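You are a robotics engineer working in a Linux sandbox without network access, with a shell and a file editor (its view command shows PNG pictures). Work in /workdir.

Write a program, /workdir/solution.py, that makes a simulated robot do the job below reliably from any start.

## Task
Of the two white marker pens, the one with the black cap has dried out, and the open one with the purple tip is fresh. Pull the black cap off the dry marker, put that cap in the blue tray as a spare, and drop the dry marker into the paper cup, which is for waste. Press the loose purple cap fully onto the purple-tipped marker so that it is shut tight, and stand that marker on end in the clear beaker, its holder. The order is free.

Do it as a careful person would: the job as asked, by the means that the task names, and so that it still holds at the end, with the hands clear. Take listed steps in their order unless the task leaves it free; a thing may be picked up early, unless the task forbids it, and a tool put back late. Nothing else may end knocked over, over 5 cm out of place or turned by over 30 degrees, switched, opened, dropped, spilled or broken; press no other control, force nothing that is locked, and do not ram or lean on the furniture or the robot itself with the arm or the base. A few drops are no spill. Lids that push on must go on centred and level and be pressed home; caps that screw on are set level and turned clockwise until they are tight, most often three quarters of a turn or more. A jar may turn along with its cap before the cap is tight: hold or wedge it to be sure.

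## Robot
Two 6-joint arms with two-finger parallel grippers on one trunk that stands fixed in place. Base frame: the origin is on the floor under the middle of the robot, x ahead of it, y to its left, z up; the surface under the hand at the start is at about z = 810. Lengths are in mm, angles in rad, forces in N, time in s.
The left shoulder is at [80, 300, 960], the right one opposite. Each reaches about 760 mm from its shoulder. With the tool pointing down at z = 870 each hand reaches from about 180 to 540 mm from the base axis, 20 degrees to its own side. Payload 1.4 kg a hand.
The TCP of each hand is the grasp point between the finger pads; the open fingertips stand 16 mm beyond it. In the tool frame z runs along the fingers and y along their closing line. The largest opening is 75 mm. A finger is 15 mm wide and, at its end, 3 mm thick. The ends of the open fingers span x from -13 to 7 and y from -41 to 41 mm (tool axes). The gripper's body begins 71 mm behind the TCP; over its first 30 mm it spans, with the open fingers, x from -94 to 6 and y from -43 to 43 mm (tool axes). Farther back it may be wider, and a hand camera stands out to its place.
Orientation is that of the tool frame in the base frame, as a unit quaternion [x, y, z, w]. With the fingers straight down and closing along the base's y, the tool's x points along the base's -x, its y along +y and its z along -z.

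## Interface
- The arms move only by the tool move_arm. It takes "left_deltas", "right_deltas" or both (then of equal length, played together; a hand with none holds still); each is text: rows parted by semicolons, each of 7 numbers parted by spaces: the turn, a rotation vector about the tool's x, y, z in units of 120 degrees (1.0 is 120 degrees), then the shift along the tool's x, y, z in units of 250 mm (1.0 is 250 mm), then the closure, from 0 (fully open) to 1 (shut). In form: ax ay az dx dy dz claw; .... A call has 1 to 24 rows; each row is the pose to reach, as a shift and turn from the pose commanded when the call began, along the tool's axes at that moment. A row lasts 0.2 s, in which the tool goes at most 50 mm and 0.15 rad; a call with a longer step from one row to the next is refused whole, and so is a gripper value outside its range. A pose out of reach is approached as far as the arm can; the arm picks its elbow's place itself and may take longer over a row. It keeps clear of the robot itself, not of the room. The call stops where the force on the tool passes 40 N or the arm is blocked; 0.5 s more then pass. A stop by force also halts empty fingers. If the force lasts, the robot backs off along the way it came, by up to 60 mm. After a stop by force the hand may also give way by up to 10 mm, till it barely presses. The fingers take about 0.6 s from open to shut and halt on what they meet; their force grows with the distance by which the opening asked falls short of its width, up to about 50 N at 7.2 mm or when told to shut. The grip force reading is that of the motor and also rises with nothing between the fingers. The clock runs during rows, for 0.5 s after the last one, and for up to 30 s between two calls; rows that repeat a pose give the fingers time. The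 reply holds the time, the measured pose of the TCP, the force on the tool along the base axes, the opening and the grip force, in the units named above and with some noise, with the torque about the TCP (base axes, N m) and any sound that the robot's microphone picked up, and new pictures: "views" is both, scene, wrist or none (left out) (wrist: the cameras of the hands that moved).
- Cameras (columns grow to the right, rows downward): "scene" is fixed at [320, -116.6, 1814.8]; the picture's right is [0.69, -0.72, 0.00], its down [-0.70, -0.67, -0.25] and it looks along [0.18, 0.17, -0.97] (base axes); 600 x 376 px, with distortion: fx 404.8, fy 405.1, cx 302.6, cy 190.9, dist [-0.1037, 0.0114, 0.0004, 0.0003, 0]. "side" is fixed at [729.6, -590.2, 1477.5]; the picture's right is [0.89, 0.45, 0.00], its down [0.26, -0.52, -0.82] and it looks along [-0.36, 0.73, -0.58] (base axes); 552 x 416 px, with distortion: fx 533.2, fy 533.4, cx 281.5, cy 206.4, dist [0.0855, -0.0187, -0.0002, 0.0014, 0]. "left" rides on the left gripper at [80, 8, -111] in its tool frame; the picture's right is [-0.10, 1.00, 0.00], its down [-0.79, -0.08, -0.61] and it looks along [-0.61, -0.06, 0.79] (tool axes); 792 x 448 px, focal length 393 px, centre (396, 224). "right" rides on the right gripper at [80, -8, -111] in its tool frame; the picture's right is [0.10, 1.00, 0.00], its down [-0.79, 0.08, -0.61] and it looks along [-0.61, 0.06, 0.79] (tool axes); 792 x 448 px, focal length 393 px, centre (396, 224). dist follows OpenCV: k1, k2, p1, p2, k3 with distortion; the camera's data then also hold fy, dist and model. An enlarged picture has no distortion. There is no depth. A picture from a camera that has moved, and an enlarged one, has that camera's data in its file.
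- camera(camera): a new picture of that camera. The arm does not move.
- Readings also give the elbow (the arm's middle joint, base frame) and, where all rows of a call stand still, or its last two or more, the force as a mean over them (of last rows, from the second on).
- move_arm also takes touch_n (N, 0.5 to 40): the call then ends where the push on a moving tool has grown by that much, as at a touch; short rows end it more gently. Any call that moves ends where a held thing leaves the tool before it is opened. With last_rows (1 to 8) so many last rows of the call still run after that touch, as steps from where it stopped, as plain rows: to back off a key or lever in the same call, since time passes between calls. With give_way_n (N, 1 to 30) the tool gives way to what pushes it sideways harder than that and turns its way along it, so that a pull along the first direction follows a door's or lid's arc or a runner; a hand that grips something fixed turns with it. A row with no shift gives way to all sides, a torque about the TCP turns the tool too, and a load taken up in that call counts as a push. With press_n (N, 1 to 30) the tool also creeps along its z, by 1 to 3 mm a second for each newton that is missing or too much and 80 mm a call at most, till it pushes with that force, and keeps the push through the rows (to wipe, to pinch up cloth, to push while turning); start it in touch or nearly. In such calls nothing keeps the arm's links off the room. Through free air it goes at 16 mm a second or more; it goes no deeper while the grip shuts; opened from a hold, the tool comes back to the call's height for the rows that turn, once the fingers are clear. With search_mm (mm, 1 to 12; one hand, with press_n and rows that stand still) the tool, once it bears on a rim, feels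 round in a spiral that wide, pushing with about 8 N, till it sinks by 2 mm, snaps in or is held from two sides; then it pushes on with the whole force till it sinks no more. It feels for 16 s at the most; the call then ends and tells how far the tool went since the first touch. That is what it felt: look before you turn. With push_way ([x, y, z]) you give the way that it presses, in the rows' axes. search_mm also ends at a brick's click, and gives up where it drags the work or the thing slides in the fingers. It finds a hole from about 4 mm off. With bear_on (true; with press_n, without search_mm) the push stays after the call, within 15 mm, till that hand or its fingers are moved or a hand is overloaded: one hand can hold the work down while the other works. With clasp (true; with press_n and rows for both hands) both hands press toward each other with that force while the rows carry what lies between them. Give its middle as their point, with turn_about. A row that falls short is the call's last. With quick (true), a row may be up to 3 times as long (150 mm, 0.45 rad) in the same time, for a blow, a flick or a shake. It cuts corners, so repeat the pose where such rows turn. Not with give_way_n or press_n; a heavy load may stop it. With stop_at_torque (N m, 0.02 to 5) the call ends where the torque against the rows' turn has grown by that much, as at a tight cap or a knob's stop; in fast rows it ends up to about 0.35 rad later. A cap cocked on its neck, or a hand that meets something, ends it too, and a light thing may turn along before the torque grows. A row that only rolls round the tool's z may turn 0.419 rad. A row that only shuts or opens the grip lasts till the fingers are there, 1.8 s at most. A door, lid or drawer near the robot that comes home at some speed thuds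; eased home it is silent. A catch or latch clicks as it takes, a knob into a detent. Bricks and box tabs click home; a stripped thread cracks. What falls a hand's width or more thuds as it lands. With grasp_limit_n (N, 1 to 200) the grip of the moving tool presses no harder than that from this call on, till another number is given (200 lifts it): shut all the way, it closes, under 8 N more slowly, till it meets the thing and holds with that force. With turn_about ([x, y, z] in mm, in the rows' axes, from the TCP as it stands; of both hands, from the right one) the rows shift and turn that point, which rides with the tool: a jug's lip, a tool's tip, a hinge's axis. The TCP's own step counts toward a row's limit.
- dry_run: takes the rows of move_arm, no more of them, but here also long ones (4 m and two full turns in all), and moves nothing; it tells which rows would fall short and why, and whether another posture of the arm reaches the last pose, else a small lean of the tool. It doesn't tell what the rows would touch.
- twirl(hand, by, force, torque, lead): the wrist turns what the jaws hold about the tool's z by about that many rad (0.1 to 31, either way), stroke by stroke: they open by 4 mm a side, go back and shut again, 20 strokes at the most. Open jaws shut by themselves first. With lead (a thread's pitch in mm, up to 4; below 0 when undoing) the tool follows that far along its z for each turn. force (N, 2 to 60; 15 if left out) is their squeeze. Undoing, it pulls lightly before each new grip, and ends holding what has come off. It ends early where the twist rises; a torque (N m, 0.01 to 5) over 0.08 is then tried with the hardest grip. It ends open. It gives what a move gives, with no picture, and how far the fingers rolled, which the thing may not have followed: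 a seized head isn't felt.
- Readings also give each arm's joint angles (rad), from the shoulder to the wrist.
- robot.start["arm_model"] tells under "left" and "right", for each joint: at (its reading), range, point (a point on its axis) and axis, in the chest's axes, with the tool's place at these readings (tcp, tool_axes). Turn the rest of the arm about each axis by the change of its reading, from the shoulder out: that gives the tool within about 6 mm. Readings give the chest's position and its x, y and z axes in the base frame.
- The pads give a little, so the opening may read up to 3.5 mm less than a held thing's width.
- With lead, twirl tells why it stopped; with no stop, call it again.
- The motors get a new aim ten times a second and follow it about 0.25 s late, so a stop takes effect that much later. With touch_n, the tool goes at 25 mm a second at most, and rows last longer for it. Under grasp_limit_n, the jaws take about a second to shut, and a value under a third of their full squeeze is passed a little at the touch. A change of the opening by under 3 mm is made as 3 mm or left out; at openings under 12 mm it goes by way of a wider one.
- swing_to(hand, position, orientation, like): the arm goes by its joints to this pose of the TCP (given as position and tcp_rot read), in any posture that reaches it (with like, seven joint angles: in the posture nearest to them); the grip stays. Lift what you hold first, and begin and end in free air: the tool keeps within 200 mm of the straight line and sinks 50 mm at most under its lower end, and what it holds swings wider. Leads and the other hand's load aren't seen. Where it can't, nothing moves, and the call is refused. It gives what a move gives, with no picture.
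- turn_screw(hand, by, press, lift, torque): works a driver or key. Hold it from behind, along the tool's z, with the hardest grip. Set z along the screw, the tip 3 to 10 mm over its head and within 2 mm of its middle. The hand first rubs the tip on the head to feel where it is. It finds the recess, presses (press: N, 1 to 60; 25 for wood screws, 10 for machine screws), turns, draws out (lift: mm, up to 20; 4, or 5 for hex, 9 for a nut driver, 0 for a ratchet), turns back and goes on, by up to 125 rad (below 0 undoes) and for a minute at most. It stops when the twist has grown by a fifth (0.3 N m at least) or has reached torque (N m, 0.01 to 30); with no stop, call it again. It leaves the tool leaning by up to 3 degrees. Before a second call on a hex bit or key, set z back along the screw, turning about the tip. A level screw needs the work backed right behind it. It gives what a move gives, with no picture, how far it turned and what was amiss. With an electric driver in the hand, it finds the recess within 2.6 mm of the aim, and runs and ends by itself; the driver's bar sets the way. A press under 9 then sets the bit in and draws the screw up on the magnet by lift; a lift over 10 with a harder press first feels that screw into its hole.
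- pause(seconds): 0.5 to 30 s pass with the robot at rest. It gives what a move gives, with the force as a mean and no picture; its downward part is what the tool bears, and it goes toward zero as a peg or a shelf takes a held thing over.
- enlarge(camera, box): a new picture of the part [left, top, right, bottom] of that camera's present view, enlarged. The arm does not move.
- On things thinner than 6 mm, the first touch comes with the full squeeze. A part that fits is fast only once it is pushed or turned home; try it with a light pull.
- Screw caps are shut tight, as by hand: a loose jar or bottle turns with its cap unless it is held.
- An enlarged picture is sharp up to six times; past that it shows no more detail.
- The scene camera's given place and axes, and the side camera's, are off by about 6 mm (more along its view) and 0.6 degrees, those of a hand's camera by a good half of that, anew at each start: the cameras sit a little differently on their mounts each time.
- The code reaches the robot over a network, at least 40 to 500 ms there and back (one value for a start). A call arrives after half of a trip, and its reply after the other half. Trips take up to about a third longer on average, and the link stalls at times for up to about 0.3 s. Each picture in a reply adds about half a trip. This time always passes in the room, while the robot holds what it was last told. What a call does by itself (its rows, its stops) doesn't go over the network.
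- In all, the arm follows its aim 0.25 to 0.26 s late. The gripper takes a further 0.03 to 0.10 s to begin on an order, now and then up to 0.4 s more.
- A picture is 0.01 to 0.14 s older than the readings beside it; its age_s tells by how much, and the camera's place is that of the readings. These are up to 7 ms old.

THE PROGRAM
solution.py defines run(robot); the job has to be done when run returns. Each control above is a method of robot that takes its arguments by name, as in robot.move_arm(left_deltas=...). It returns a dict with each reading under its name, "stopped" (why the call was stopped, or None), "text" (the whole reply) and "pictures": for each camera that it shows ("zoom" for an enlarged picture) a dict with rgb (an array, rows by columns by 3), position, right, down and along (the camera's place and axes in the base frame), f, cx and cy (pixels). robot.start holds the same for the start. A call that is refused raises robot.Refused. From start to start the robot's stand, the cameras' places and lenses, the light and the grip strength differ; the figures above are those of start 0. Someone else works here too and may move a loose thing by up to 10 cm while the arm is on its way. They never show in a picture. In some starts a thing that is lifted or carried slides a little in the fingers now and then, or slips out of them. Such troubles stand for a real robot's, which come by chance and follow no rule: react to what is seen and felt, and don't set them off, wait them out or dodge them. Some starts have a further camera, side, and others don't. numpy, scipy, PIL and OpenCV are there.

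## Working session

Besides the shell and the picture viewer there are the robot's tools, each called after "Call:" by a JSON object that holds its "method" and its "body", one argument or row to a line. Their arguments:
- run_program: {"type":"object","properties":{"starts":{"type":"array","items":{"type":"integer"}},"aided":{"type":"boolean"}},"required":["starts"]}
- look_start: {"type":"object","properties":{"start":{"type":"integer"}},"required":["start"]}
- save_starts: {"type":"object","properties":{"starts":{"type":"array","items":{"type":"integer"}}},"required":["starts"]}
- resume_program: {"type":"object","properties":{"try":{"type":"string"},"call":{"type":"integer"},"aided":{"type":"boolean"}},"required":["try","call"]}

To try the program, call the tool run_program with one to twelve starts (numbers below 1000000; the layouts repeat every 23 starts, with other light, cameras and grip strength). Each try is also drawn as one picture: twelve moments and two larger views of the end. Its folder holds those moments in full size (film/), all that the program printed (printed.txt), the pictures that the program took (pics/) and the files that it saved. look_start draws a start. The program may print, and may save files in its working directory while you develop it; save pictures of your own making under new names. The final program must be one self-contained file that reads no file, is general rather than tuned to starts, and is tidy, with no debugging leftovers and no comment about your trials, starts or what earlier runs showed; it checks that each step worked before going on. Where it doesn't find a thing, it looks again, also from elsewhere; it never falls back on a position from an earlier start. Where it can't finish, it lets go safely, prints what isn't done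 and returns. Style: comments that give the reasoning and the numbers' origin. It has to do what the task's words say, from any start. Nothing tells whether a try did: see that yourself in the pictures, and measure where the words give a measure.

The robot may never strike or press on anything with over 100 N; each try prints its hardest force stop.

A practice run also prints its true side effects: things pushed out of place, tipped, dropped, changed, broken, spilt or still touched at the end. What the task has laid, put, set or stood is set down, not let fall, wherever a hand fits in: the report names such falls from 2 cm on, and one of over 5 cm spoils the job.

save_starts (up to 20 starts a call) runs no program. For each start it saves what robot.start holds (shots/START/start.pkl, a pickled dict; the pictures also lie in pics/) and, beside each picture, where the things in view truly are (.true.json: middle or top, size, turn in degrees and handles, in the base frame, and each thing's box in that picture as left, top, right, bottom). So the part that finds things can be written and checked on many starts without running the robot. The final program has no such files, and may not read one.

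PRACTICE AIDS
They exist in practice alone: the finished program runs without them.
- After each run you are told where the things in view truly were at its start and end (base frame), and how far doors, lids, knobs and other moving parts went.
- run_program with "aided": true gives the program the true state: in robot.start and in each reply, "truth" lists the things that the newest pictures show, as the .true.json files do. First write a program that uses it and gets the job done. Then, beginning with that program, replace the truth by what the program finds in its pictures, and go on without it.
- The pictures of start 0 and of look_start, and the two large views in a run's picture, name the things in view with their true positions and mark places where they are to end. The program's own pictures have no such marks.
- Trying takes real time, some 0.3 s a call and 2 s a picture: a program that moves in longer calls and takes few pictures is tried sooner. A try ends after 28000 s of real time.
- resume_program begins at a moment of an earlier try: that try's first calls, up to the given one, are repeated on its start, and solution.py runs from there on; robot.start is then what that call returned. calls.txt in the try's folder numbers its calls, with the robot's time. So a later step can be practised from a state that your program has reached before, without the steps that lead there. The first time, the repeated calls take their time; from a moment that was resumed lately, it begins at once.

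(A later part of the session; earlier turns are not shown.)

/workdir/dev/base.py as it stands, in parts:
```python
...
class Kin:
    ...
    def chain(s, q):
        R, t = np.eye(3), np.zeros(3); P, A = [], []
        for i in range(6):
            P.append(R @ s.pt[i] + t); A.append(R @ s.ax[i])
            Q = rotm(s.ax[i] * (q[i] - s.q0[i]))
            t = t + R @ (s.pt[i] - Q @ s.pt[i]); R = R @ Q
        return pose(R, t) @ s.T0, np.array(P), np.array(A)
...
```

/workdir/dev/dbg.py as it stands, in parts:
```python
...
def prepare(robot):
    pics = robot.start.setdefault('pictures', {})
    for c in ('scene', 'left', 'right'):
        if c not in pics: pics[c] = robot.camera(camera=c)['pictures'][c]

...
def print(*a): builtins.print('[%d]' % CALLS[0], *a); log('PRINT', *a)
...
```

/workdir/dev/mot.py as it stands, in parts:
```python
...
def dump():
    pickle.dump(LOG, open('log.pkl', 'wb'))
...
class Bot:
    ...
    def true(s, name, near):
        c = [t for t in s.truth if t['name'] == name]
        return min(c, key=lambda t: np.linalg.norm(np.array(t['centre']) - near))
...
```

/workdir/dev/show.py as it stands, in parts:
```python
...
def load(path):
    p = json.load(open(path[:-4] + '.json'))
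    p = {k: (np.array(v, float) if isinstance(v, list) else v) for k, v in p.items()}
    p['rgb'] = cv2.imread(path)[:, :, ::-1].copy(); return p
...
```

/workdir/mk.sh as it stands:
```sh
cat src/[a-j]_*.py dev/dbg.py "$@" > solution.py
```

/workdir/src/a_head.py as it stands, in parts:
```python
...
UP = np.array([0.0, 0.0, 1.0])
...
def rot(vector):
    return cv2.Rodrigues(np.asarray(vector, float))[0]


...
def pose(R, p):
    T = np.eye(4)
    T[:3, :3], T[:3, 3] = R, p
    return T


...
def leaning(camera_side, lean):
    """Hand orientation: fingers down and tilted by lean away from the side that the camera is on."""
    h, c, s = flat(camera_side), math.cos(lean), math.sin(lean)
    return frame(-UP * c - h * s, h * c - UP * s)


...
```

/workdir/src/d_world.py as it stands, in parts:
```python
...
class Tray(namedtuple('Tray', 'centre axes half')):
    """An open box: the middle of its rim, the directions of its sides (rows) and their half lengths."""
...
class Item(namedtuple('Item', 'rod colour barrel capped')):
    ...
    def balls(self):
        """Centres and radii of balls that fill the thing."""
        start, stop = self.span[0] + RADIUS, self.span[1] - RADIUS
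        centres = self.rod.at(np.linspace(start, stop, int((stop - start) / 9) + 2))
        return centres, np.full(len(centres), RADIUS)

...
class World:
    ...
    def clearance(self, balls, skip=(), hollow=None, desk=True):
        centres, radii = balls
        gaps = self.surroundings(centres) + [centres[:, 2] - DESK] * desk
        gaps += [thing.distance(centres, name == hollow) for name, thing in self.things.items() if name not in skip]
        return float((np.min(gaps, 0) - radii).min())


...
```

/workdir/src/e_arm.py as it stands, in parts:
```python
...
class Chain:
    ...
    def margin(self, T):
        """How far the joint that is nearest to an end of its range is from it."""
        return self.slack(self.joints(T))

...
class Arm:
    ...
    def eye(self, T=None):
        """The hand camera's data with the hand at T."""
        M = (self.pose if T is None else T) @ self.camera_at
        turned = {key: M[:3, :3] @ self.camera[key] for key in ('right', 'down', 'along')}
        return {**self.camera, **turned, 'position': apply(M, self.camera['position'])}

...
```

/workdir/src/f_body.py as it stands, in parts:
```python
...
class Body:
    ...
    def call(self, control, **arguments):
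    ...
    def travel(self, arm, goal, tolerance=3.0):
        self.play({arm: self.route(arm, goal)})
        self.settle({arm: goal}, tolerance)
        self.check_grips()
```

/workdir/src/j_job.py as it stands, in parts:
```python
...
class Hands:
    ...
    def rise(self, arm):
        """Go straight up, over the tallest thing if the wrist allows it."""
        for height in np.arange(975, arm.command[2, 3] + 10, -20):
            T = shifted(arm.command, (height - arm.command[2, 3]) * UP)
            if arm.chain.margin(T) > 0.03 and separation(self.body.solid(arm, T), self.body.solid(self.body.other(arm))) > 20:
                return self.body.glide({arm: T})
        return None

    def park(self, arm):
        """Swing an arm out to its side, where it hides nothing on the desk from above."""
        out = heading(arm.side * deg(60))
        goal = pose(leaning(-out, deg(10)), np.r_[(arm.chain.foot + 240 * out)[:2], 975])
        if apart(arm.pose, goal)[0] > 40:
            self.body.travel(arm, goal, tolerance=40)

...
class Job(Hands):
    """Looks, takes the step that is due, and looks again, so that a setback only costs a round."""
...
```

View /workdir/v/m.png

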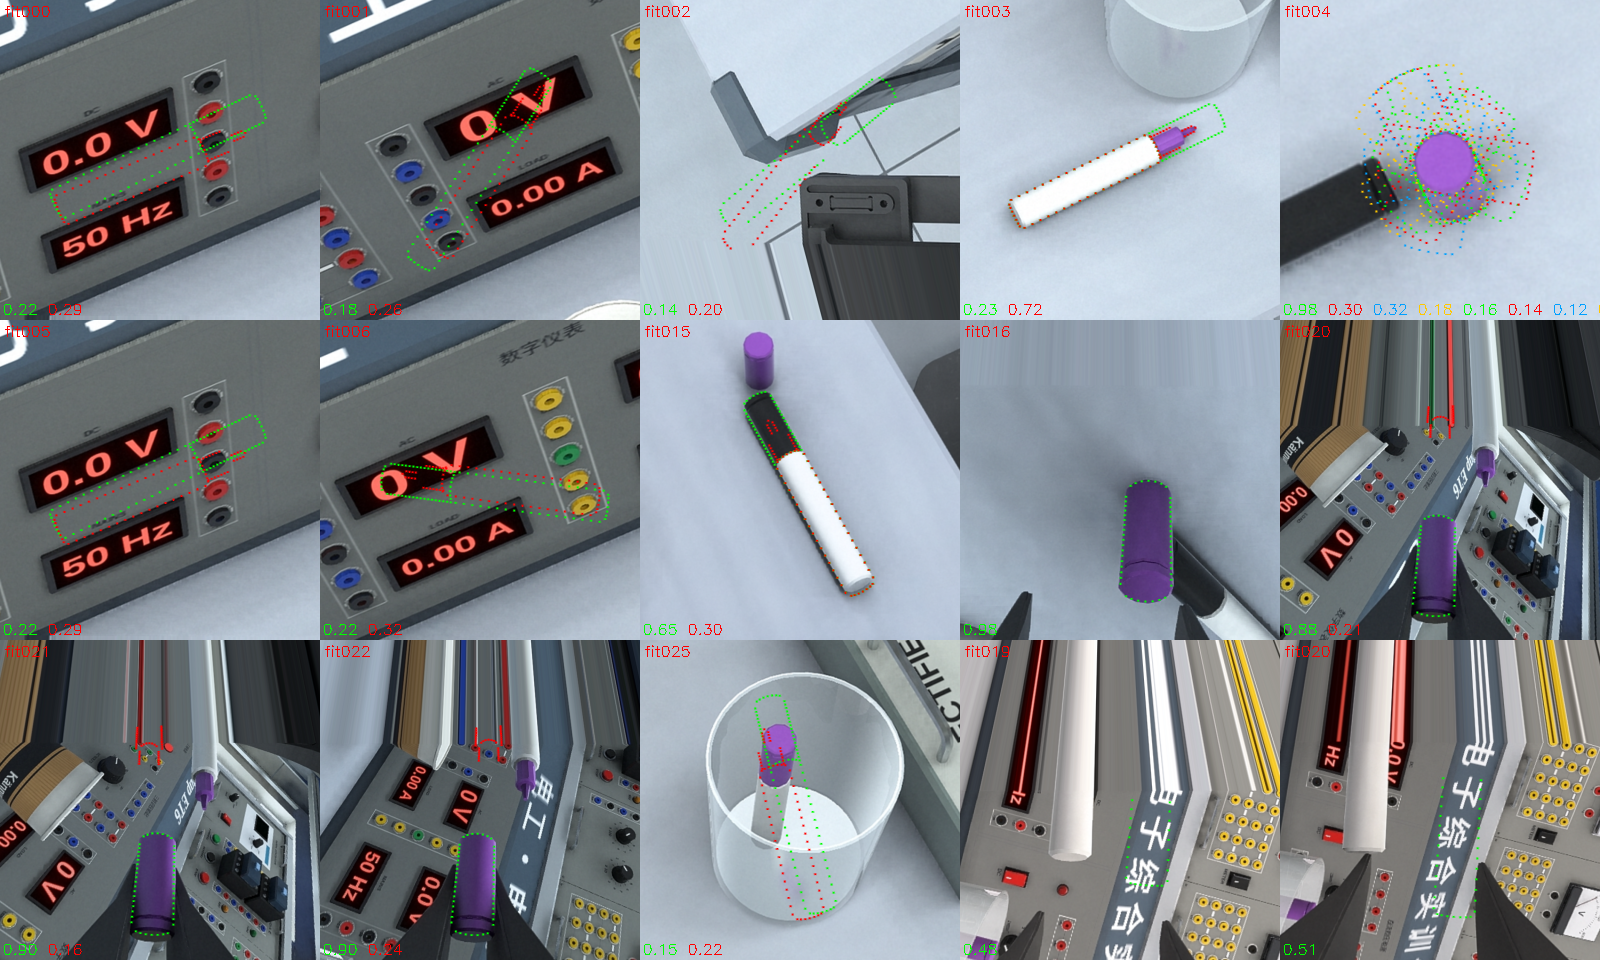

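```bash
cd /workdir && python - <<'E'
import json
t = json.load(open('shots/8/pics/000_left.true.json'))
print(json.dumps(t)[:900])
E
cat > dev/exp13.py <<'E'
def run(robot):
    """Wrist pictures with the truth from many postures."""
    prepare(robot); j = Job(robot); b = j.body
    for arm in b.arms: j.rise(arm); j.park(arm)
    data = []; rng = np.random.default_rng(1)
    j.world.things = {'box': Tray(np.array([600, 0, 945.]), np.eye(3)[:2], np.array([220., 700.]))}
    for arm in b.arms:
        n = 0
        while n < 16:
            p = rng.uniform([330, -120, 985], [520, 250, 1060]) * [1, arm.side, 1]
            R = leaning(rot(rng.uniform(-1.2, 1.2) * UP) @ (arm.chain.foot - p), rng.uniform(0.2, 1.4)) @ rot([0, 0, rng.uniform(-1.6, 1.6)])
            T = pose(R, p)
            if arm.chain.margin(T) < 0.15 or j.world.clearance(arm.balls(T)) < 20: continue
            try: b.travel(arm, T, 10)
            except Setback: continue
            r = b.call('camera', camera=arm.name); n += 1
            pic = {k: v for k, v in r['pictures'][arm.name].items() if k != 'rgb'}
            data.append((arm.name, arm.pose, arm.readings, pic, r['truth']))
        j.park(arm)
    pickle.dump((robot.start['arm_model'], robot.start['chest position'], data), open('cal.pkl', 'wb'))
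E
sh mk.sh dev/exp13.py
```

```text
{"time_s": 0.0, "things": [{"name": "marker", "centre": [420.0, 161.0, 819.0], "size": [18.0, 18.0, 118.0], "yaw": 0.0, "tilt": 90, "foot_top_z": [808.0, 829.0], "box": [150, 287, 196, 316]}, {"name": "paper cup", "centre": [570.0, 110.0, 866.0], "size": [90.0, 88.0, 112.0], "yaw": 0.0, "tilt": 0, "foot_top_z": [810.0, 922.0], "box": [148, 423, 186, 448]}, {"name": "marker", "centre": [450.0, -89.0, 819.0], "size": [18.0, 18.0, 118.0], "yaw": 0.0, "tilt": 90, "foot_top_z": [808.0, 830.0]}, {"name": "beaker", "centre": [510.0, -170.0, 875.0], "size": [104.0, 101.0, 130.0], "yaw": 0.0, "tilt": 0, "foot_top_z": [810.0, 940.0]}, {"name": "experiment module", "centre": [540.0, -390.0, 860.0], "size": [210.0, 290.0, 100.0], "yaw": 0.0, "tilt": 0, "foot_top_z": [810.0, 909.0], "handles": [[540.0, -522.0, 906.0], [540.0, -258.0, 906.0]]}, {"name": "first desk right drawer", "centre": [492.0, -23
```

Call:
{"method": "run_program", "body": {
  "starts": [8,5,4],
  "aided": true
}}

```text
start 8: the program ran to its end; ended at 238 s after 86 calls; force stops 0; side effects: none; picture: runs/020_start8/film.png
truly, at the start (base frame, mm): marker middle [420.0, 161.0, 819.0], turned 0.0 degrees; paper cup middle [570.0, 110.0, 866.0], turned 0.0 degrees; marker middle [450.0, -89.0, 819.0], turned 0.0 degrees; beaker middle [510.0, -170.0, 875.0], turned 0.0 degrees; experiment module middle [540.0, -390.0, 860.0], turned 0.0 degrees; first desk right drawer middle [492.0, -230.0, 691.0], slid to 0.0 (shut 0.0, open 320.0); marker cap middle [420.0, 108.0, 819.0], turned 0.0 degrees; parts tray middle [500.0, 430.0, 845.0], turned 90.0 degrees; marker cap middle [410.0, 70.0, 831.0], turned 0.0 degrees; first desk left drawer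 middle [492.0, 370.0, 691.0], slid to 0.0 (shut 0.0, open 320.0); first power console direct voltage knob middle [701.0, -280.0, 930.0], turned to 0.0 degrees (shut 0.0, open 240.0); first power console direct current switch middle [705.0, -180.0, 910.0], turned to -7.0 degrees (shut -7.0, open 7.0); first power console voltage knob middle [701.0, 330.0, 925.0], turned to -0.0 degrees (shut 0.0, open 228.0)
truly, at the end (base frame, mm): marker middle [420.0, 161.0, 819.0], turned 0.0 degrees; paper cup middle [570.0, 110.0, 866.0], turned 0.0 degrees; marker middle [450.0, -89.0, 819.0], turned 0.0 degrees; beaker middle [510.0, -170.0, 875.0], turned 0.0 degrees; parts tray middle [500.0, 430.0, 845.0], turned 90.0 degrees; experiment module middle [540.0, -390.0, 860.0], turned 0.0 degrees; fuse holder middle [409.0, -347.0, 680.0], turned -90.0 degrees; first desk left drawer middle [492.0, 370.0, 691.0], slid to 0.0 (shut 0.0, open 320.0)
truly, parts that move: first desk right drawer slides from 0 (shut) to 320 (open) mm: 0 at the start, 0 to 0 on the way, 0 at the end; first desk left drawer slides from 0 (shut) to 320 (open) mm: 0 at the start, 0 to 0 on the way, 0 at the end; first power console direct voltage knob turns from 0 (shut) to 240 (open) degrees: 0 at the start, 0 to 0 on the way, 0 at the end; first power console direct current switch turns from -7 (shut) to 7 (open) degrees: -7 at the start, -7 to -7 on the way, -7 at the end; first power console voltage knob turns from 0 (shut) to 228 (open) degrees: -0 at the start, -0 to -0 on the way, -0 at the end; first voltmeter input switch turns from -7 (shut) to 7 (open) degrees: -7 at the start, -7 to -7 on the way, -7 at the end; first reverse contactor plunger slides from 0 (shut) to 5 (open) mm: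 -0 at the start, -0 to -0 on the way, -0 at the end; first contactor module stop button slides from 0 (shut) to 3 (open) mm: -0 at the start, -0 to -0 on the way, -0 at the end

start 5: the program ran to its end; ended at 213 s after 86 calls; force stops 0; side effects: none; picture: runs/020_start5/film.png
truly, at the start (base frame, mm): marker middle [420.0, 161.0, 819.0], turned 0.0 degrees; paper cup middle [570.0, 110.0, 866.0], turned 0.0 degrees; marker middle [450.0, -89.0, 819.0], turned 0.0 degrees; beaker middle [510.0, -170.0, 875.0], turned 0.0 degrees; experiment module middle [540.0, -390.0, 860.0], turned 0.0 degrees; first desk right drawer middle [492.0, -230.0, 691.0], slid to 0.0 (shut 0.0, open 320.0); marker cap middle [420.0, 108.0, 819.0], turned 0.0 degrees; parts tray middle [500.0, 430.0, 845.0], turned 90.0 degrees; marker cap middle [410.0, 70.0, 831.0], turned 0.0 degrees; first desk left drawer middle [492.0, 370.0, 691.0], slid to 0.0 (shut 0.0, open 320.0); first power console direct voltage knob middle [701.0, -280.0, 930.0], turned to 0.0 degrees (shut 0.0, open 240.0); first power console direct current switch middle [705.0, -180.0, 910.0], turned to -7.0 degrees (shut -7.0, open 7.0); first power console voltage knob middle [701.0, 330.0, 925.0], turned to -0.0 degrees (shut 0.0, open 228.0)
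truly, at the end (base frame, mm): marker middle [420.0, 161.0, 819.0], turned 0.0 degrees; paper cup middle [570.0, 110.0, 866.0], turned 0.0 degrees; marker middle [450.0, -89.0, 819.0], turned 0.0 degrees; beaker middle [510.0, -170.0, 875.0], turned 0.0 degrees; parts tray middle [500.0, 430.0, 845.0], turned 90.0 degrees; experiment module middle [540.0, -390.0, 860.0], turned 0.0 degrees; first desk left drawer middle [492.0, 370.0, 691.0], slid to 0.0 (shut 0.0, open 320.0)
truly, parts that move: first desk right drawer slides from 0 (shut) to 320 (open) mm: 0 at the start, 0 to 0 on the way, 0 at the end; first desk left drawer slides from 0 (shut) to 320 (open) mm: 0 at the start, 0 to 0 on the way, 0 at the end; first power console direct voltage knob turns from 0 (shut) to 240 (open) degrees: 0 at the start, 0 to 0 on the way, 0 at the end; first power console direct current switch turns from -7 (shut) to 7 (open) degrees: -7 at the start, -7 to -7 on the way, -7 at the end; first power console voltage knob turns from 0 (shut) to 228 (open) degrees: -0 at the start, -0 to -0 on the way, -0 at the end; first voltmeter input switch turns from -7 (shut) to 7 (open) degrees: -7 at the start, -7 to -7 on the way, -7 at the end; first reverse contactor plunger slides from 0 (shut) to 5 (open) mm: -0 at the start, -0 to -0 on the way, -0 at the end; first contactor module stop button slides from 0 (shut) to 3 (open) mm: -0 at the start, -0 to -0 on the way, -0 at the end

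start 4: the program ran to its end; ended at 209 s after 86 calls; force stops 0; side effects: none; picture: runs/020_start4/film.png
truly, at the start (base frame, mm): marker middle [420.0, 111.0, 819.0], turned 0.0 degrees; paper cup middle [570.0, 60.0, 866.0], turned 0.0 degrees; marker middle [450.0, -139.0, 819.0], turned 0.0 degrees; beaker middle [510.0, -220.0, 875.0], turned 0.0 degrees; parts tray middle [500.0, 380.0, 845.0], turned 90.0 degrees; first desk left drawer middle [492.0, 320.0, 691.0], slid to 0.0 (shut 0.0, open 320.0); first desk right drawer middle [492.0, -280.0, 691.0], slid to 0.0 (shut 0.0, open 320.0); experiment module middle [540.0, -440.0, 860.0], turned 0.0 degrees; marker cap middle [420.0, 58.0, 819.0], turned 0.0 degrees; marker cap middle [410.0, 20.0, 831.0], turned 0.0 degrees; first power console voltage knob middle [701.0, 280.0, 925.0], turned to -0.0 degrees (shut 0.0, open 228.0); first power console direct voltage knob middle [701.0, -330.0, 930.0], turned to 0.0 degrees (shut 0.0, open 240.0); first power console direct current switch middle [705.0, -230.0, 910.0], turned to -7.0 degrees (shut -7.0, open 7.0); first power console start button middle [705.0, 472.0, 890.0], slid to -0.0 (shut 0.0, open 3.0)
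truly, at the end (base frame, mm): marker middle [420.0, 111.0, 819.0], turned 0.0 degrees; paper cup middle [570.0, 60.0, 866.0], turned 0.0 degrees; marker middle [450.0, -139.0, 819.0], turned 0.0 degrees; beaker middle [510.0, -220.0, 875.0], turned 0.0 degrees; parts tray middle [500.0, 380.0, 845.0], turned 90.0 degrees; experiment module middle [540.0, -440.0, 860.0], turned 0.0 degrees; fuse holder middle [409.0, -397.0, 680.0], turned -90.0 degrees
truly, parts that move: first desk left drawer slides from 0 (shut) to 320 (open) mm: 0 at the start, 0 to 0 on the way, 0 at the end; first desk right drawer slides from 0 (shut) to 320 (open) mm: 0 at the start, 0 to 0 on the way, 0 at the end; first power console voltage knob turns from 0 (shut) to 228 (open) degrees: -0 at the start, -0 to -0 on the way, -0 at the end; first power console direct voltage knob turns from 0 (shut) to 240 (open) degrees: 0 at the start, 0 to 0 on the way, 0 at the end; first power console direct current switch turns from -7 (shut) to 7 (open) degrees: -7 at the start, -7 to -7 on the way, -7 at the end; first power console start button slides from 0 (shut) to 3 (open) mm: -0 at the start, -0 to -0 on the way, -0 at the end; first reverse contactor plunger slides from 0 (shut) to 5 (open) mm: -0 at the start, -0 to -0 on the way, -0 at the end; first contactor module stop button slides from 0 (shut) to 3 (open) mm: -0 at the start, -0 to -0 on the way, -0 at the end
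```

```bash
cd /workdir && ls && wc -l src/*.py dev/*.py && cat mk.sh && ls runs | tail -20
```

```text
dev
ed.py
mk.sh
mont.py
pics
runs
shots
solution.py
src
start0
tr.sh
v
   131 src/a_head.py
   266 src/b_vision.py
   138 src/c_survey.py
   135 src/d_world.py
   177 src/e_arm.py
   187 src/f_body.py
   134 src/g_plan.py
   226 src/h_couple.py
   114 src/i_lookout.py
   512 src/j_job.py
    54 dev/base.py
    15 dev/cam.py
    81 dev/dbg.py
    28 dev/exp1.py
    22 dev/exp10.py
    15 dev/exp11.py
    21 dev/exp12.py
    20 dev/exp13.py
    11 dev/exp2.py
    30 dev/exp3.py
    39 dev/exp4.py
    14 dev/exp5.py
    30 dev/exp6.py
     6 dev/exp7.py
    18 dev/exp8.py
    32 dev/exp9.py
    21 dev/feas.py
    90 dev/mot.py
     8 dev/res12.py
    18 dev/show.py
    12 dev/t_crops.py
     7 dev/t_ends.py
    23 dev/t_fit.py
    10 dev/t_kin.py
    18 dev/t_stiff.py
    18 dev/t_survey.py
  2681 total
cat src/[a-j]_*.py dev/dbg.py "$@" > solution.py
010_start0
011_start0
012_start0
013_start0
014_start0
015_start0
016_start0
016_start2
016_start3
017_start2
018_start2
019_start4
019_start5
019_start6
019_start7
019_start8
019_start9
020_start4
020_start5
020_start8
```

```bash
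cd /workdir && cat src/a_head.py src/b_vision.py
```

```text
"""Uncap and bin the dry marker, keep its cap, cap the fresh marker and stand it in the beaker.

Lengths are in mm, angles in rad, forces in N; places are in the base frame unless noted.
"""
import contextlib
import functools
import itertools
import math
from collections import namedtuple

import cv2
import numpy as np
from scipy import ndimage
from scipy.spatial.distance import cdist
from scipy.spatial.transform import Rotation

DESK = 810.0                      # height of the desk top, from the robot's description
UP = np.array([0.0, 0.0, 1.0])
deg = math.radians

# Sizes of the things, measured in enlarged pictures.
RADIUS = 9.0                      # barrel and cap
BARREL = 90.5                     # white part, from the butt to the shoulder
NECK, NECK_RADIUS = 16.5, 6.5     # coloured part that the cap slides over
NIB = 27.5                        # shoulder to the point of the felt tip
CAP = 43.0
VESSELS = {'cup': (112.0, 44.0, 31.0), 'beaker': (130.0, 50.0, 50.0)}     # height, radius of rim and of foot
TRAY_HEIGHT = 70.0
FLOORS = {'cup': 8.0, 'beaker': 4.0, 'tray': 3.0}                         # inner floor over the desk


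class Setback(Exception):
    """A step did not work out; the caller tidies up, looks again and goes on from what it sees."""


class Halted(Setback):
    """A move ended before its goal: by force, or at the end of the arm's reach."""


# ---------------------------------------------------------------- geometry

def unit(v):
    v = np.asarray(v, float)
    return v / max(np.linalg.norm(v), 1e-9)


def flat(v):
    return unit([v[0], v[1], 0.0])


def heading(angle):
    return np.array([math.cos(angle), math.sin(angle), 0.0])


def angle_between(u, v):
    return math.acos(np.clip(unit(u) @ unit(v), -1, 1))


def rot(vector):
    return cv2.Rodrigues(np.asarray(vector, float))[0]


def rotvec(R):
    return Rotation.from_matrix(R).as_rotvec()


def frame(z, x):
    """Rotation whose third axis is z and whose first axis is as near to x as can be."""
    z = unit(z)
    x = unit(np.asarray(x, float) - np.dot(x, z) * z)
    return np.column_stack([x, np.cross(z, x), z])


def pose(R, p):
    T = np.eye(4)
    T[:3, :3], T[:3, 3] = R, p
    return T


def inverse(T):
    return pose(T[:3, :3].T, -T[:3, :3].T @ T[:3, 3])


def apply(T, points):
    return np.asarray(points, float) @ T[:3, :3].T + T[:3, 3]


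def shifted(T, shift):
    return pose(T[:3, :3], T[:3, 3] + shift)


def apart(A, B):
    """Distance and angle between two poses."""
    return np.linalg.norm(A[:3, 3] - B[:3, 3]), np.linalg.norm(rotvec(A[:3, :3].T @ B[:3, :3]))


def between(A, B, t):
    turn = rotvec(A[:3, :3].T @ B[:3, :3])
    return pose(A[:3, :3] @ rot(turn * t), A[:3, 3] + (B[:3, 3] - A[:3, 3]) * t)


def leaning(camera_side, lean):
    """Hand orientation: fingers down and tilted by lean away from the side that the camera is on."""
    h, c, s = flat(camera_side), math.cos(lean), math.sin(lean)
    return frame(-UP * c - h * s, h * c - UP * s)


class Rod(namedtuple('Rod', 'point axis')):
    """Pose of a marker (point: its shoulder, axis: towards the tip) or of a cap (point: its
    mouth, axis: towards the shut end). A cap that is home has the same Rod as its marker."""

    def at(self, s):
        return self.point + np.multiply.outer(s, self.axis)

    def moved(self, T):
        return Rod(apply(T, self.point), T[:3, :3] @ self.axis)

    def shifted(self, shift):
        return Rod(self.point + shift, self.axis)

    def reversed(self, s):
        """The same line from its other end, which lies s along the axis."""
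        return Rod(self.at(s), -self.axis)


def hand_for(held, goal, closing):
    """Hand pose that brings a held Rod (tool frame) to goal, the fingers closing along closing."""
    R = frame(goal.axis, closing) @ frame(held.axis, [0, 1, 0]).T
    return pose(R, goal.point - R @ held.point)


# ---------------------------------------------------------------- pictures

def project(pic, points):
    d = np.asarray(points, float) - pic['position']
    depth = np.maximum(d @ pic['along'], 1.0)
    x, y = d @ pic['right'] / depth, d @ pic['down'] / depth
    if pic.get('dist') is not None:
        k1, k2, p1, p2, k3 = pic['dist']
        r2 = np.minimum(x * x + y * y, 2.0)       # the lens model folds back far outside the picture
        k = 1 + r2 * (k1 + r2 * (k2 + r2 * k3))
        x, y = (x * k + 2 * p1 * x * y + p2 * (r2 + 2 * x * x),
                y * k + p1 * (r2 + 2 * y * y) + 2 * p2 * x * y)
    return np.stack([pic['cx'] + pic['f'] * x, pic['cy'] + pic.get('fy', pic['f']) * y], -1)


def in_picture(pic, points, border=2):
    u = project(pic, points)
    h, w = pic['rgb'].shape[:2]
    return (u[..., 0] > border) & (u[..., 0] < w - 1 - border) & (u[..., 1] > border) & (u[..., 1] < h - 1 - border)


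def sample(image, u):
    """Values of an image at an array of pixel places, interpolated."""
    u = np.asarray(u, np.float32)
    if u.ndim == 2:
        return sample(image, u[None])[0]
    return cv2.remap(image, u[..., 0], u[..., 1], cv2.INTER_LINEAR, borderMode=cv2.BORDER_REPLICATE)


def colour_maps(rgb):
    """How white, black and purple each pixel is, whatever the light.

    White and black are log brightness, so that a step in them is a contrast; purple is the share
    by which green falls short of red and blue (about 0.5 on the cap, 0 on grey, below 0 on the tray).
    """
    r, g, b = np.moveaxis(rgb.astype(np.float32), -1, 0)
    grey = (r + g + b) / 3
    return {'white': np.log(grey + 30), 'black': -np.log(grey + 30),
            'purple': np.clip((np.minimum(r, b) - g) / (grey + 12), 0, 0.4)}


class View:
    """A picture redrawn as if the camera looked straight at one place, at a fixed scale there."""

    def __init__(self, pic, centre, size, scale=4.0):
        self.pic, self.scale = pic, scale
        self.eye = np.asarray(pic['position'], float)
        distance = np.linalg.norm(centre - self.eye)
        right, down, along = frame(centre - self.eye, pic['right']).T
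        half = size * scale / 2
        self.cam = dict(position=self.eye, right=right, down=down, along=along, f=scale * distance, cx=half, cy=half)
        steps = (np.arange(int(2 * half)) - half) / scale
        grid = centre + steps[None, :, None] * right + steps[:, None, None] * down
        surplus = pic['f'] / distance / scale
        rgb = pic['rgb'].astype(np.float32)
        if surplus > 1.3:                         # average rather than skip pixels
            rgb = cv2.GaussianBlur(rgb, (0, 0), 0.4 * surplus)
        self.rgb = sample(rgb, project(pic, grid))
        self.maps = colour_maps(cv2.GaussianBlur(self.rgb, (0, 0), 1.0))

    def pixels(self, points):
        return project(self.cam, points)

    def shade(self, colour, points):
        return sample(self.maps[colour], self.pixels(points))


# ---------------------------------------------------------------- fitting markers and caps

# A shape is a list of cylinders along the axis. Their ends (-1, 1) stand free or butt on the next part.
Part = namedtuple('Part', 'colour start stop radius free butting')
EDGE = {'white': 0.10, 'black': 0.35, 'purple': 0.12}     # step in a colour map that makes a clear edge


def cap_shape(colour):
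    return [Part(colour, 0.0, CAP, RADIUS, (-1, 1), ())]


def marker_shape(colour, capped):
    barrel = Part('white', -BARREL, 0.0, RADIUS, (-1,), (1,))
    if capped:
        return [barrel, Part(colour, 0.0, CAP, RADIUS, (1,), (-1,))]
    return [barrel, Part(colour, 0.0, NECK - 1, NECK_RADIUS, (), (-1,)), Part(colour, NECK + 2, NIB, 1.8, (1,), ())]


class Outline:
    """Points on a shape's outline as one camera sees it, and their outward directions."""

    def __init__(self, shape, rod, eye):
        rows = []
        for part in shape:
            count = int(np.clip((part.stop - part.start) / 2, 3, 18))
            for s in np.linspace(part.start + 1.5, part.stop - 1.5, count):
                rows += [(s, part.radius, side * np.pi / 2, 0, part.colour) for side in (-1, 1)]
            for end in part.free + part.butting:
                s = part.stop if end > 0 else part.start
                # If the end's face shows, its far rim bounds the thing, otherwise its near rim.
                shows = end * rod.axis @ (eye - rod.at(s)) > 0
                if shows and end in part.butting:     # hidden by the next part
                    continue
                middle = np.pi if shows else 0.0
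                spread = np.linspace(-0.9, 0.9, 7) if part.radius > 3 else [0.0]
                rows += [(s, part.radius, middle + turn, end, part.colour) for turn in spread]
        self.s, self.radius, self.turn, self.end, self.colour = (np.array(c) for c in zip(*rows))
        self.eye = eye
        # Seen at a slant, a thin part hides behind a thick one.
        rays = self.points(rod)[:, None] - rod.point + np.outer(np.arange(2, 50, 1.5), unit(eye - rod.point))
        s = rays @ rod.axis
        r = np.linalg.norm(rays - s[..., None] * rod.axis, axis=-1)
        self.keep(~np.any([(s > part.start) & (s < part.stop) & (r < part.radius - 0.7) for part in shape], (0, 2)))

    def keep(self, mask):
        for name in ('s', 'radius', 'turn', 'end', 'colour'):
            setattr(self, name, getattr(self, name)[mask])

    def points(self, rod, swell=0.0, ds=0.0, dturn=0.0):
        towards = self.eye - rod.point
        towards = towards - (towards @ rod.axis) * rod.axis
        distance = np.linalg.norm(towards)
        near = towards / distance
        radius = self.radius + swell
        grazing = np.sign(self.turn) * np.arccos(np.minimum(radius / distance, 0.9))
        turn = np.where(self.end == 0, grazing, self.turn) + dturn
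        across = np.cos(turn)[:, None] * near + np.sin(turn)[:, None] * np.cross(rod.axis, near)
        return rod.at(self.s + ds + self.end * swell) + radius[:, None] * across

    def normals(self, view, rod):
        side = self.end == 0
        u = view.pixels(self.points(rod))
        along = view.pixels(self.points(rod, ds=side * 0.5, dturn=~side * 0.05)) - u
        n = np.stack([along[:, 1], -along[:, 0]], -1) / np.linalg.norm(along, axis=1)[:, None]
        inside = view.pixels(rod.at(self.s - self.end * 3.0))
        return n * np.sign(np.sum(n * (u - inside), 1))[:, None]

    def steps(self, view, u, n):
        """How much the part's colour falls off outwards at pixels u (outline point, any, 2); 1 is a clear edge."""
        out = np.zeros(u.shape[:2], np.float32)
        for colour in set(self.colour):
            k = self.colour == colour
            half = 0.6 * view.scale * n[k][:, None]
            out[k] = (sample(view.maps[colour], u[k] - half) - sample(view.maps[colour], u[k] + half)) / EDGE[colour]
            if colour == 'white':                 # a barrel's shaded side may be darker than the desk
                out[k] = np.maximum(out[k], np.minimum(-0.5 * out[k], 0.6))
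        return np.maximum(out, -0.3)


def hidden_by(points, eye, balls, slack):
    """Which points have one of the balls (centres, radii) within slack of their line of sight."""
    centres, radii = balls
    rays = points - eye
    length = np.linalg.norm(rays, axis=1)
    others = centres - eye
    along = (rays / length[:, None]) @ others.T
    aside2 = np.sum(others ** 2, 1) - along ** 2
    return ((aside2 < (radii + slack) ** 2) & (along > 35) & (along < length[:, None])).any(1)


# How far a guess may be off: reach is the farthest shift, height and tilt are the usual errors
# along and out of the plane across normal (the line of sight if None), yaw is the largest turn in it.
Doubt = namedtuple('Doubt', 'reach normal height tilt yaw')
Fit = namedtuple('Fit', 'rod quality')


def coarse_match(view, outline, guess, doubt):
    """Try all shifts, depths and turns within the doubt; the outline that meets most edges wins."""
    step = 0.7 if doubt.reach < 12 else 1.0
    grid = np.arange(-doubt.reach, doubt.reach + step / 2, step)
    shifts = np.array([(a, b) for a in grid for b in grid if a * a + b * b <= doubt.reach ** 2])
    across = shifts @ np.array([view.cam['right'], view.cam['down']])
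    middle = guess.at(outline.s.mean())
    sight = unit(middle - view.eye)
    distance = np.linalg.norm(middle - view.eye)
    near = doubt.height > 2                       # only then does the apparent size tell the depth
    depths = distance * np.array([-0.08, -0.04, 0, 0.04, 0.08]) if near else [0.0]
    lying = abs(guess.axis @ doubt.normal) < 0.9
    spin = doubt.normal if lying else sight
    yaws = np.linspace(-doubt.yaw, doubt.yaw, 2 * int(doubt.yaw / 0.055 + 0.5) + 1)
    tilts = (-doubt.tilt, 0, doubt.tilt) if near and lying else (0,)
    weight = np.where(outline.end == 0, 1.0, 2.0) * np.where(outline.colour == 'white', 1.0, 1.5)
    best, best_score = guess, -np.inf
    for depth, yaw, tilt in itertools.product(depths, yaws, tilts):
        R = rot(spin * yaw + np.cross(guess.axis, doubt.normal) * tilt)
        tried = Rod(middle + sight * depth + R @ (guess.point - middle), R @ guess.axis)
        u = view.pixels(outline.points(tried))[:, None] + shifts * view.scale
        steps = outline.steps(view, u, outline.normals(view, tried))
        moves = across * (1 + depth / distance) + sight * depth
        score = weight @ np.minimum(steps, 1.5) / weight.sum() - 0.08 * np.sum(shifts ** 2, 1) / doubt.reach ** 2
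        if near:
            score -= 0.015 * (moves @ doubt.normal / doubt.height) ** 2
        k = score.argmax()
        if score[k] > best_score:
            best, best_score = tried.shifted(moves[k] - sight * depth), score[k]
    if not near:                                  # back onto the known plane, along the line of sight
        sight = unit(best.at(outline.s.mean()) - view.eye)
        best = best.shifted(sight * ((middle - best.at(outline.s.mean())) @ doubt.normal) / (sight @ doubt.normal))
    return best


def fit_rod(view, shape, guess, doubt, blockers=None):
    """Fit a shape's outline to the edges in a view.

    Parts of the outline that the blockers (balls on the robot) hide are left out; quality is the
    share of the rest that lies on clear edges, with extra weight on the colour that fits worst.
    """
    outline = Outline(shape, guess, view.eye)
    points = outline.points(guess)
    visible = in_picture(view.pic, points)
    if blockers is not None:
        visible &= ~hidden_by(points, view.eye, blockers, 4.0)
    if visible.sum() < 8:
        return Fit(guess, 0.0)
    outline.keep(visible)
    s_mid = outline.s.mean()
    if doubt.normal is None:
        sight = guess.at(s_mid) - view.eye
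        doubt = doubt._replace(normal=unit(sight - (sight @ guess.axis) * guess.axis))
    known = doubt.normal
    rod = coarse_match(view, outline, guess, doubt)
    start, swell = rod, 0.0

    def varied(x):
        e1, e2, _ = frame(rod.axis, UP if abs(rod.axis[2]) < 0.9 else [1, 0, 0]).T
        axis = unit(rod.axis + x[3] * e1 + x[4] * e2)
        return Rod(rod.at(s_mid) + x[:3] - s_mid * axis, axis), swell + x[5]

    for window in (3.0, 2.0, 1.5, 1.0, 1.0):
        u, n = view.pixels(outline.points(rod, swell)), outline.normals(view, rod)
        offsets = np.arange(-window * view.scale, window * view.scale + 0.1, 0.5)
        steps = outline.steps(view, u[:, None] + offsets[None, :, None] * n[:, None], n)
        peak = (steps * np.exp(-0.5 * (offsets / (window * view.scale)) ** 2)).argmax(1)
        strength = steps[np.arange(len(u)), peak]
        # The middle of the step's crest is steadier than its highest sample.
        crest = np.maximum(steps - 0.6 * strength[:, None], 0) * (np.abs(offsets - offsets[peak][:, None]) <= 0.8 * view.scale)
        edge = u + n * ((crest @ offsets) / (crest.sum(1) + 1e-6))[:, None]

        def misfit(x):
            r, sw = varied(x)
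            miss = np.sum((view.pixels(outline.points(r, sw)) - edge) * n, 1) / view.scale
            moved = r.at(s_mid) - guess.at(s_mid)
            leaned = r.axis - guess.axis
            out_of_plane = leaned if abs(guess.axis @ known) > 0.9 else (leaned @ known) * known
            # Flat facets and blur change the apparent radius by some tenths of a mm: swell.
            priors = np.r_[moved @ known / doubt.height, out_of_plane / doubt.tilt, sw / 0.15,
                           (r.at(s_mid) - start.at(s_mid)) / 15, (r.axis - start.axis) / (doubt.yaw + 0.003)]
            return miss, priors

        miss, priors = misfit(np.zeros(6))
        deltas = [misfit(1e-3 * e) for e in np.eye(6)]
        weight = np.clip(strength, 0, 1) / (1 + (miss / (0.35 * window)) ** 2) / 0.5
        A = np.array([np.r_[(m - miss) * weight, p - priors] for m, p in deltas]).T / 1e-3
        rod, swell = varied(np.linalg.lstsq(A, -np.r_[miss * weight, priors], rcond=None)[0])
    good = (strength > 0.5) & (np.abs(miss) < 0.7)
    shares = [good[outline.colour == colour].mean() for colour in set(outline.colour) if (outline.colour == colour).sum() > 5]
    return Fit(rod, float(good.mean() + min(shares, default=0.0)) / 2)


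def right_way_round(view, rod):
    """A cap's Rod, reversed if need be: a dark groove runs round a cap 4.5 mm from its shut end."""
    def groove(rod):
        arc = RADIUS * np.array([heading(a) for a in np.linspace(-0.7, 0.7, 7)]) @ frame(rod.axis, view.eye - rod.point).T
        profile = view.shade('white', rod.at(np.arange(CAP - 8.5, CAP - 0.9, 0.25))[:, None] + arc).mean(1)
        return (np.minimum(profile[:-12], profile[12:]) - profile[6:-6]).max()

    return max(rod, rod.reversed(CAP), key=groove)
```

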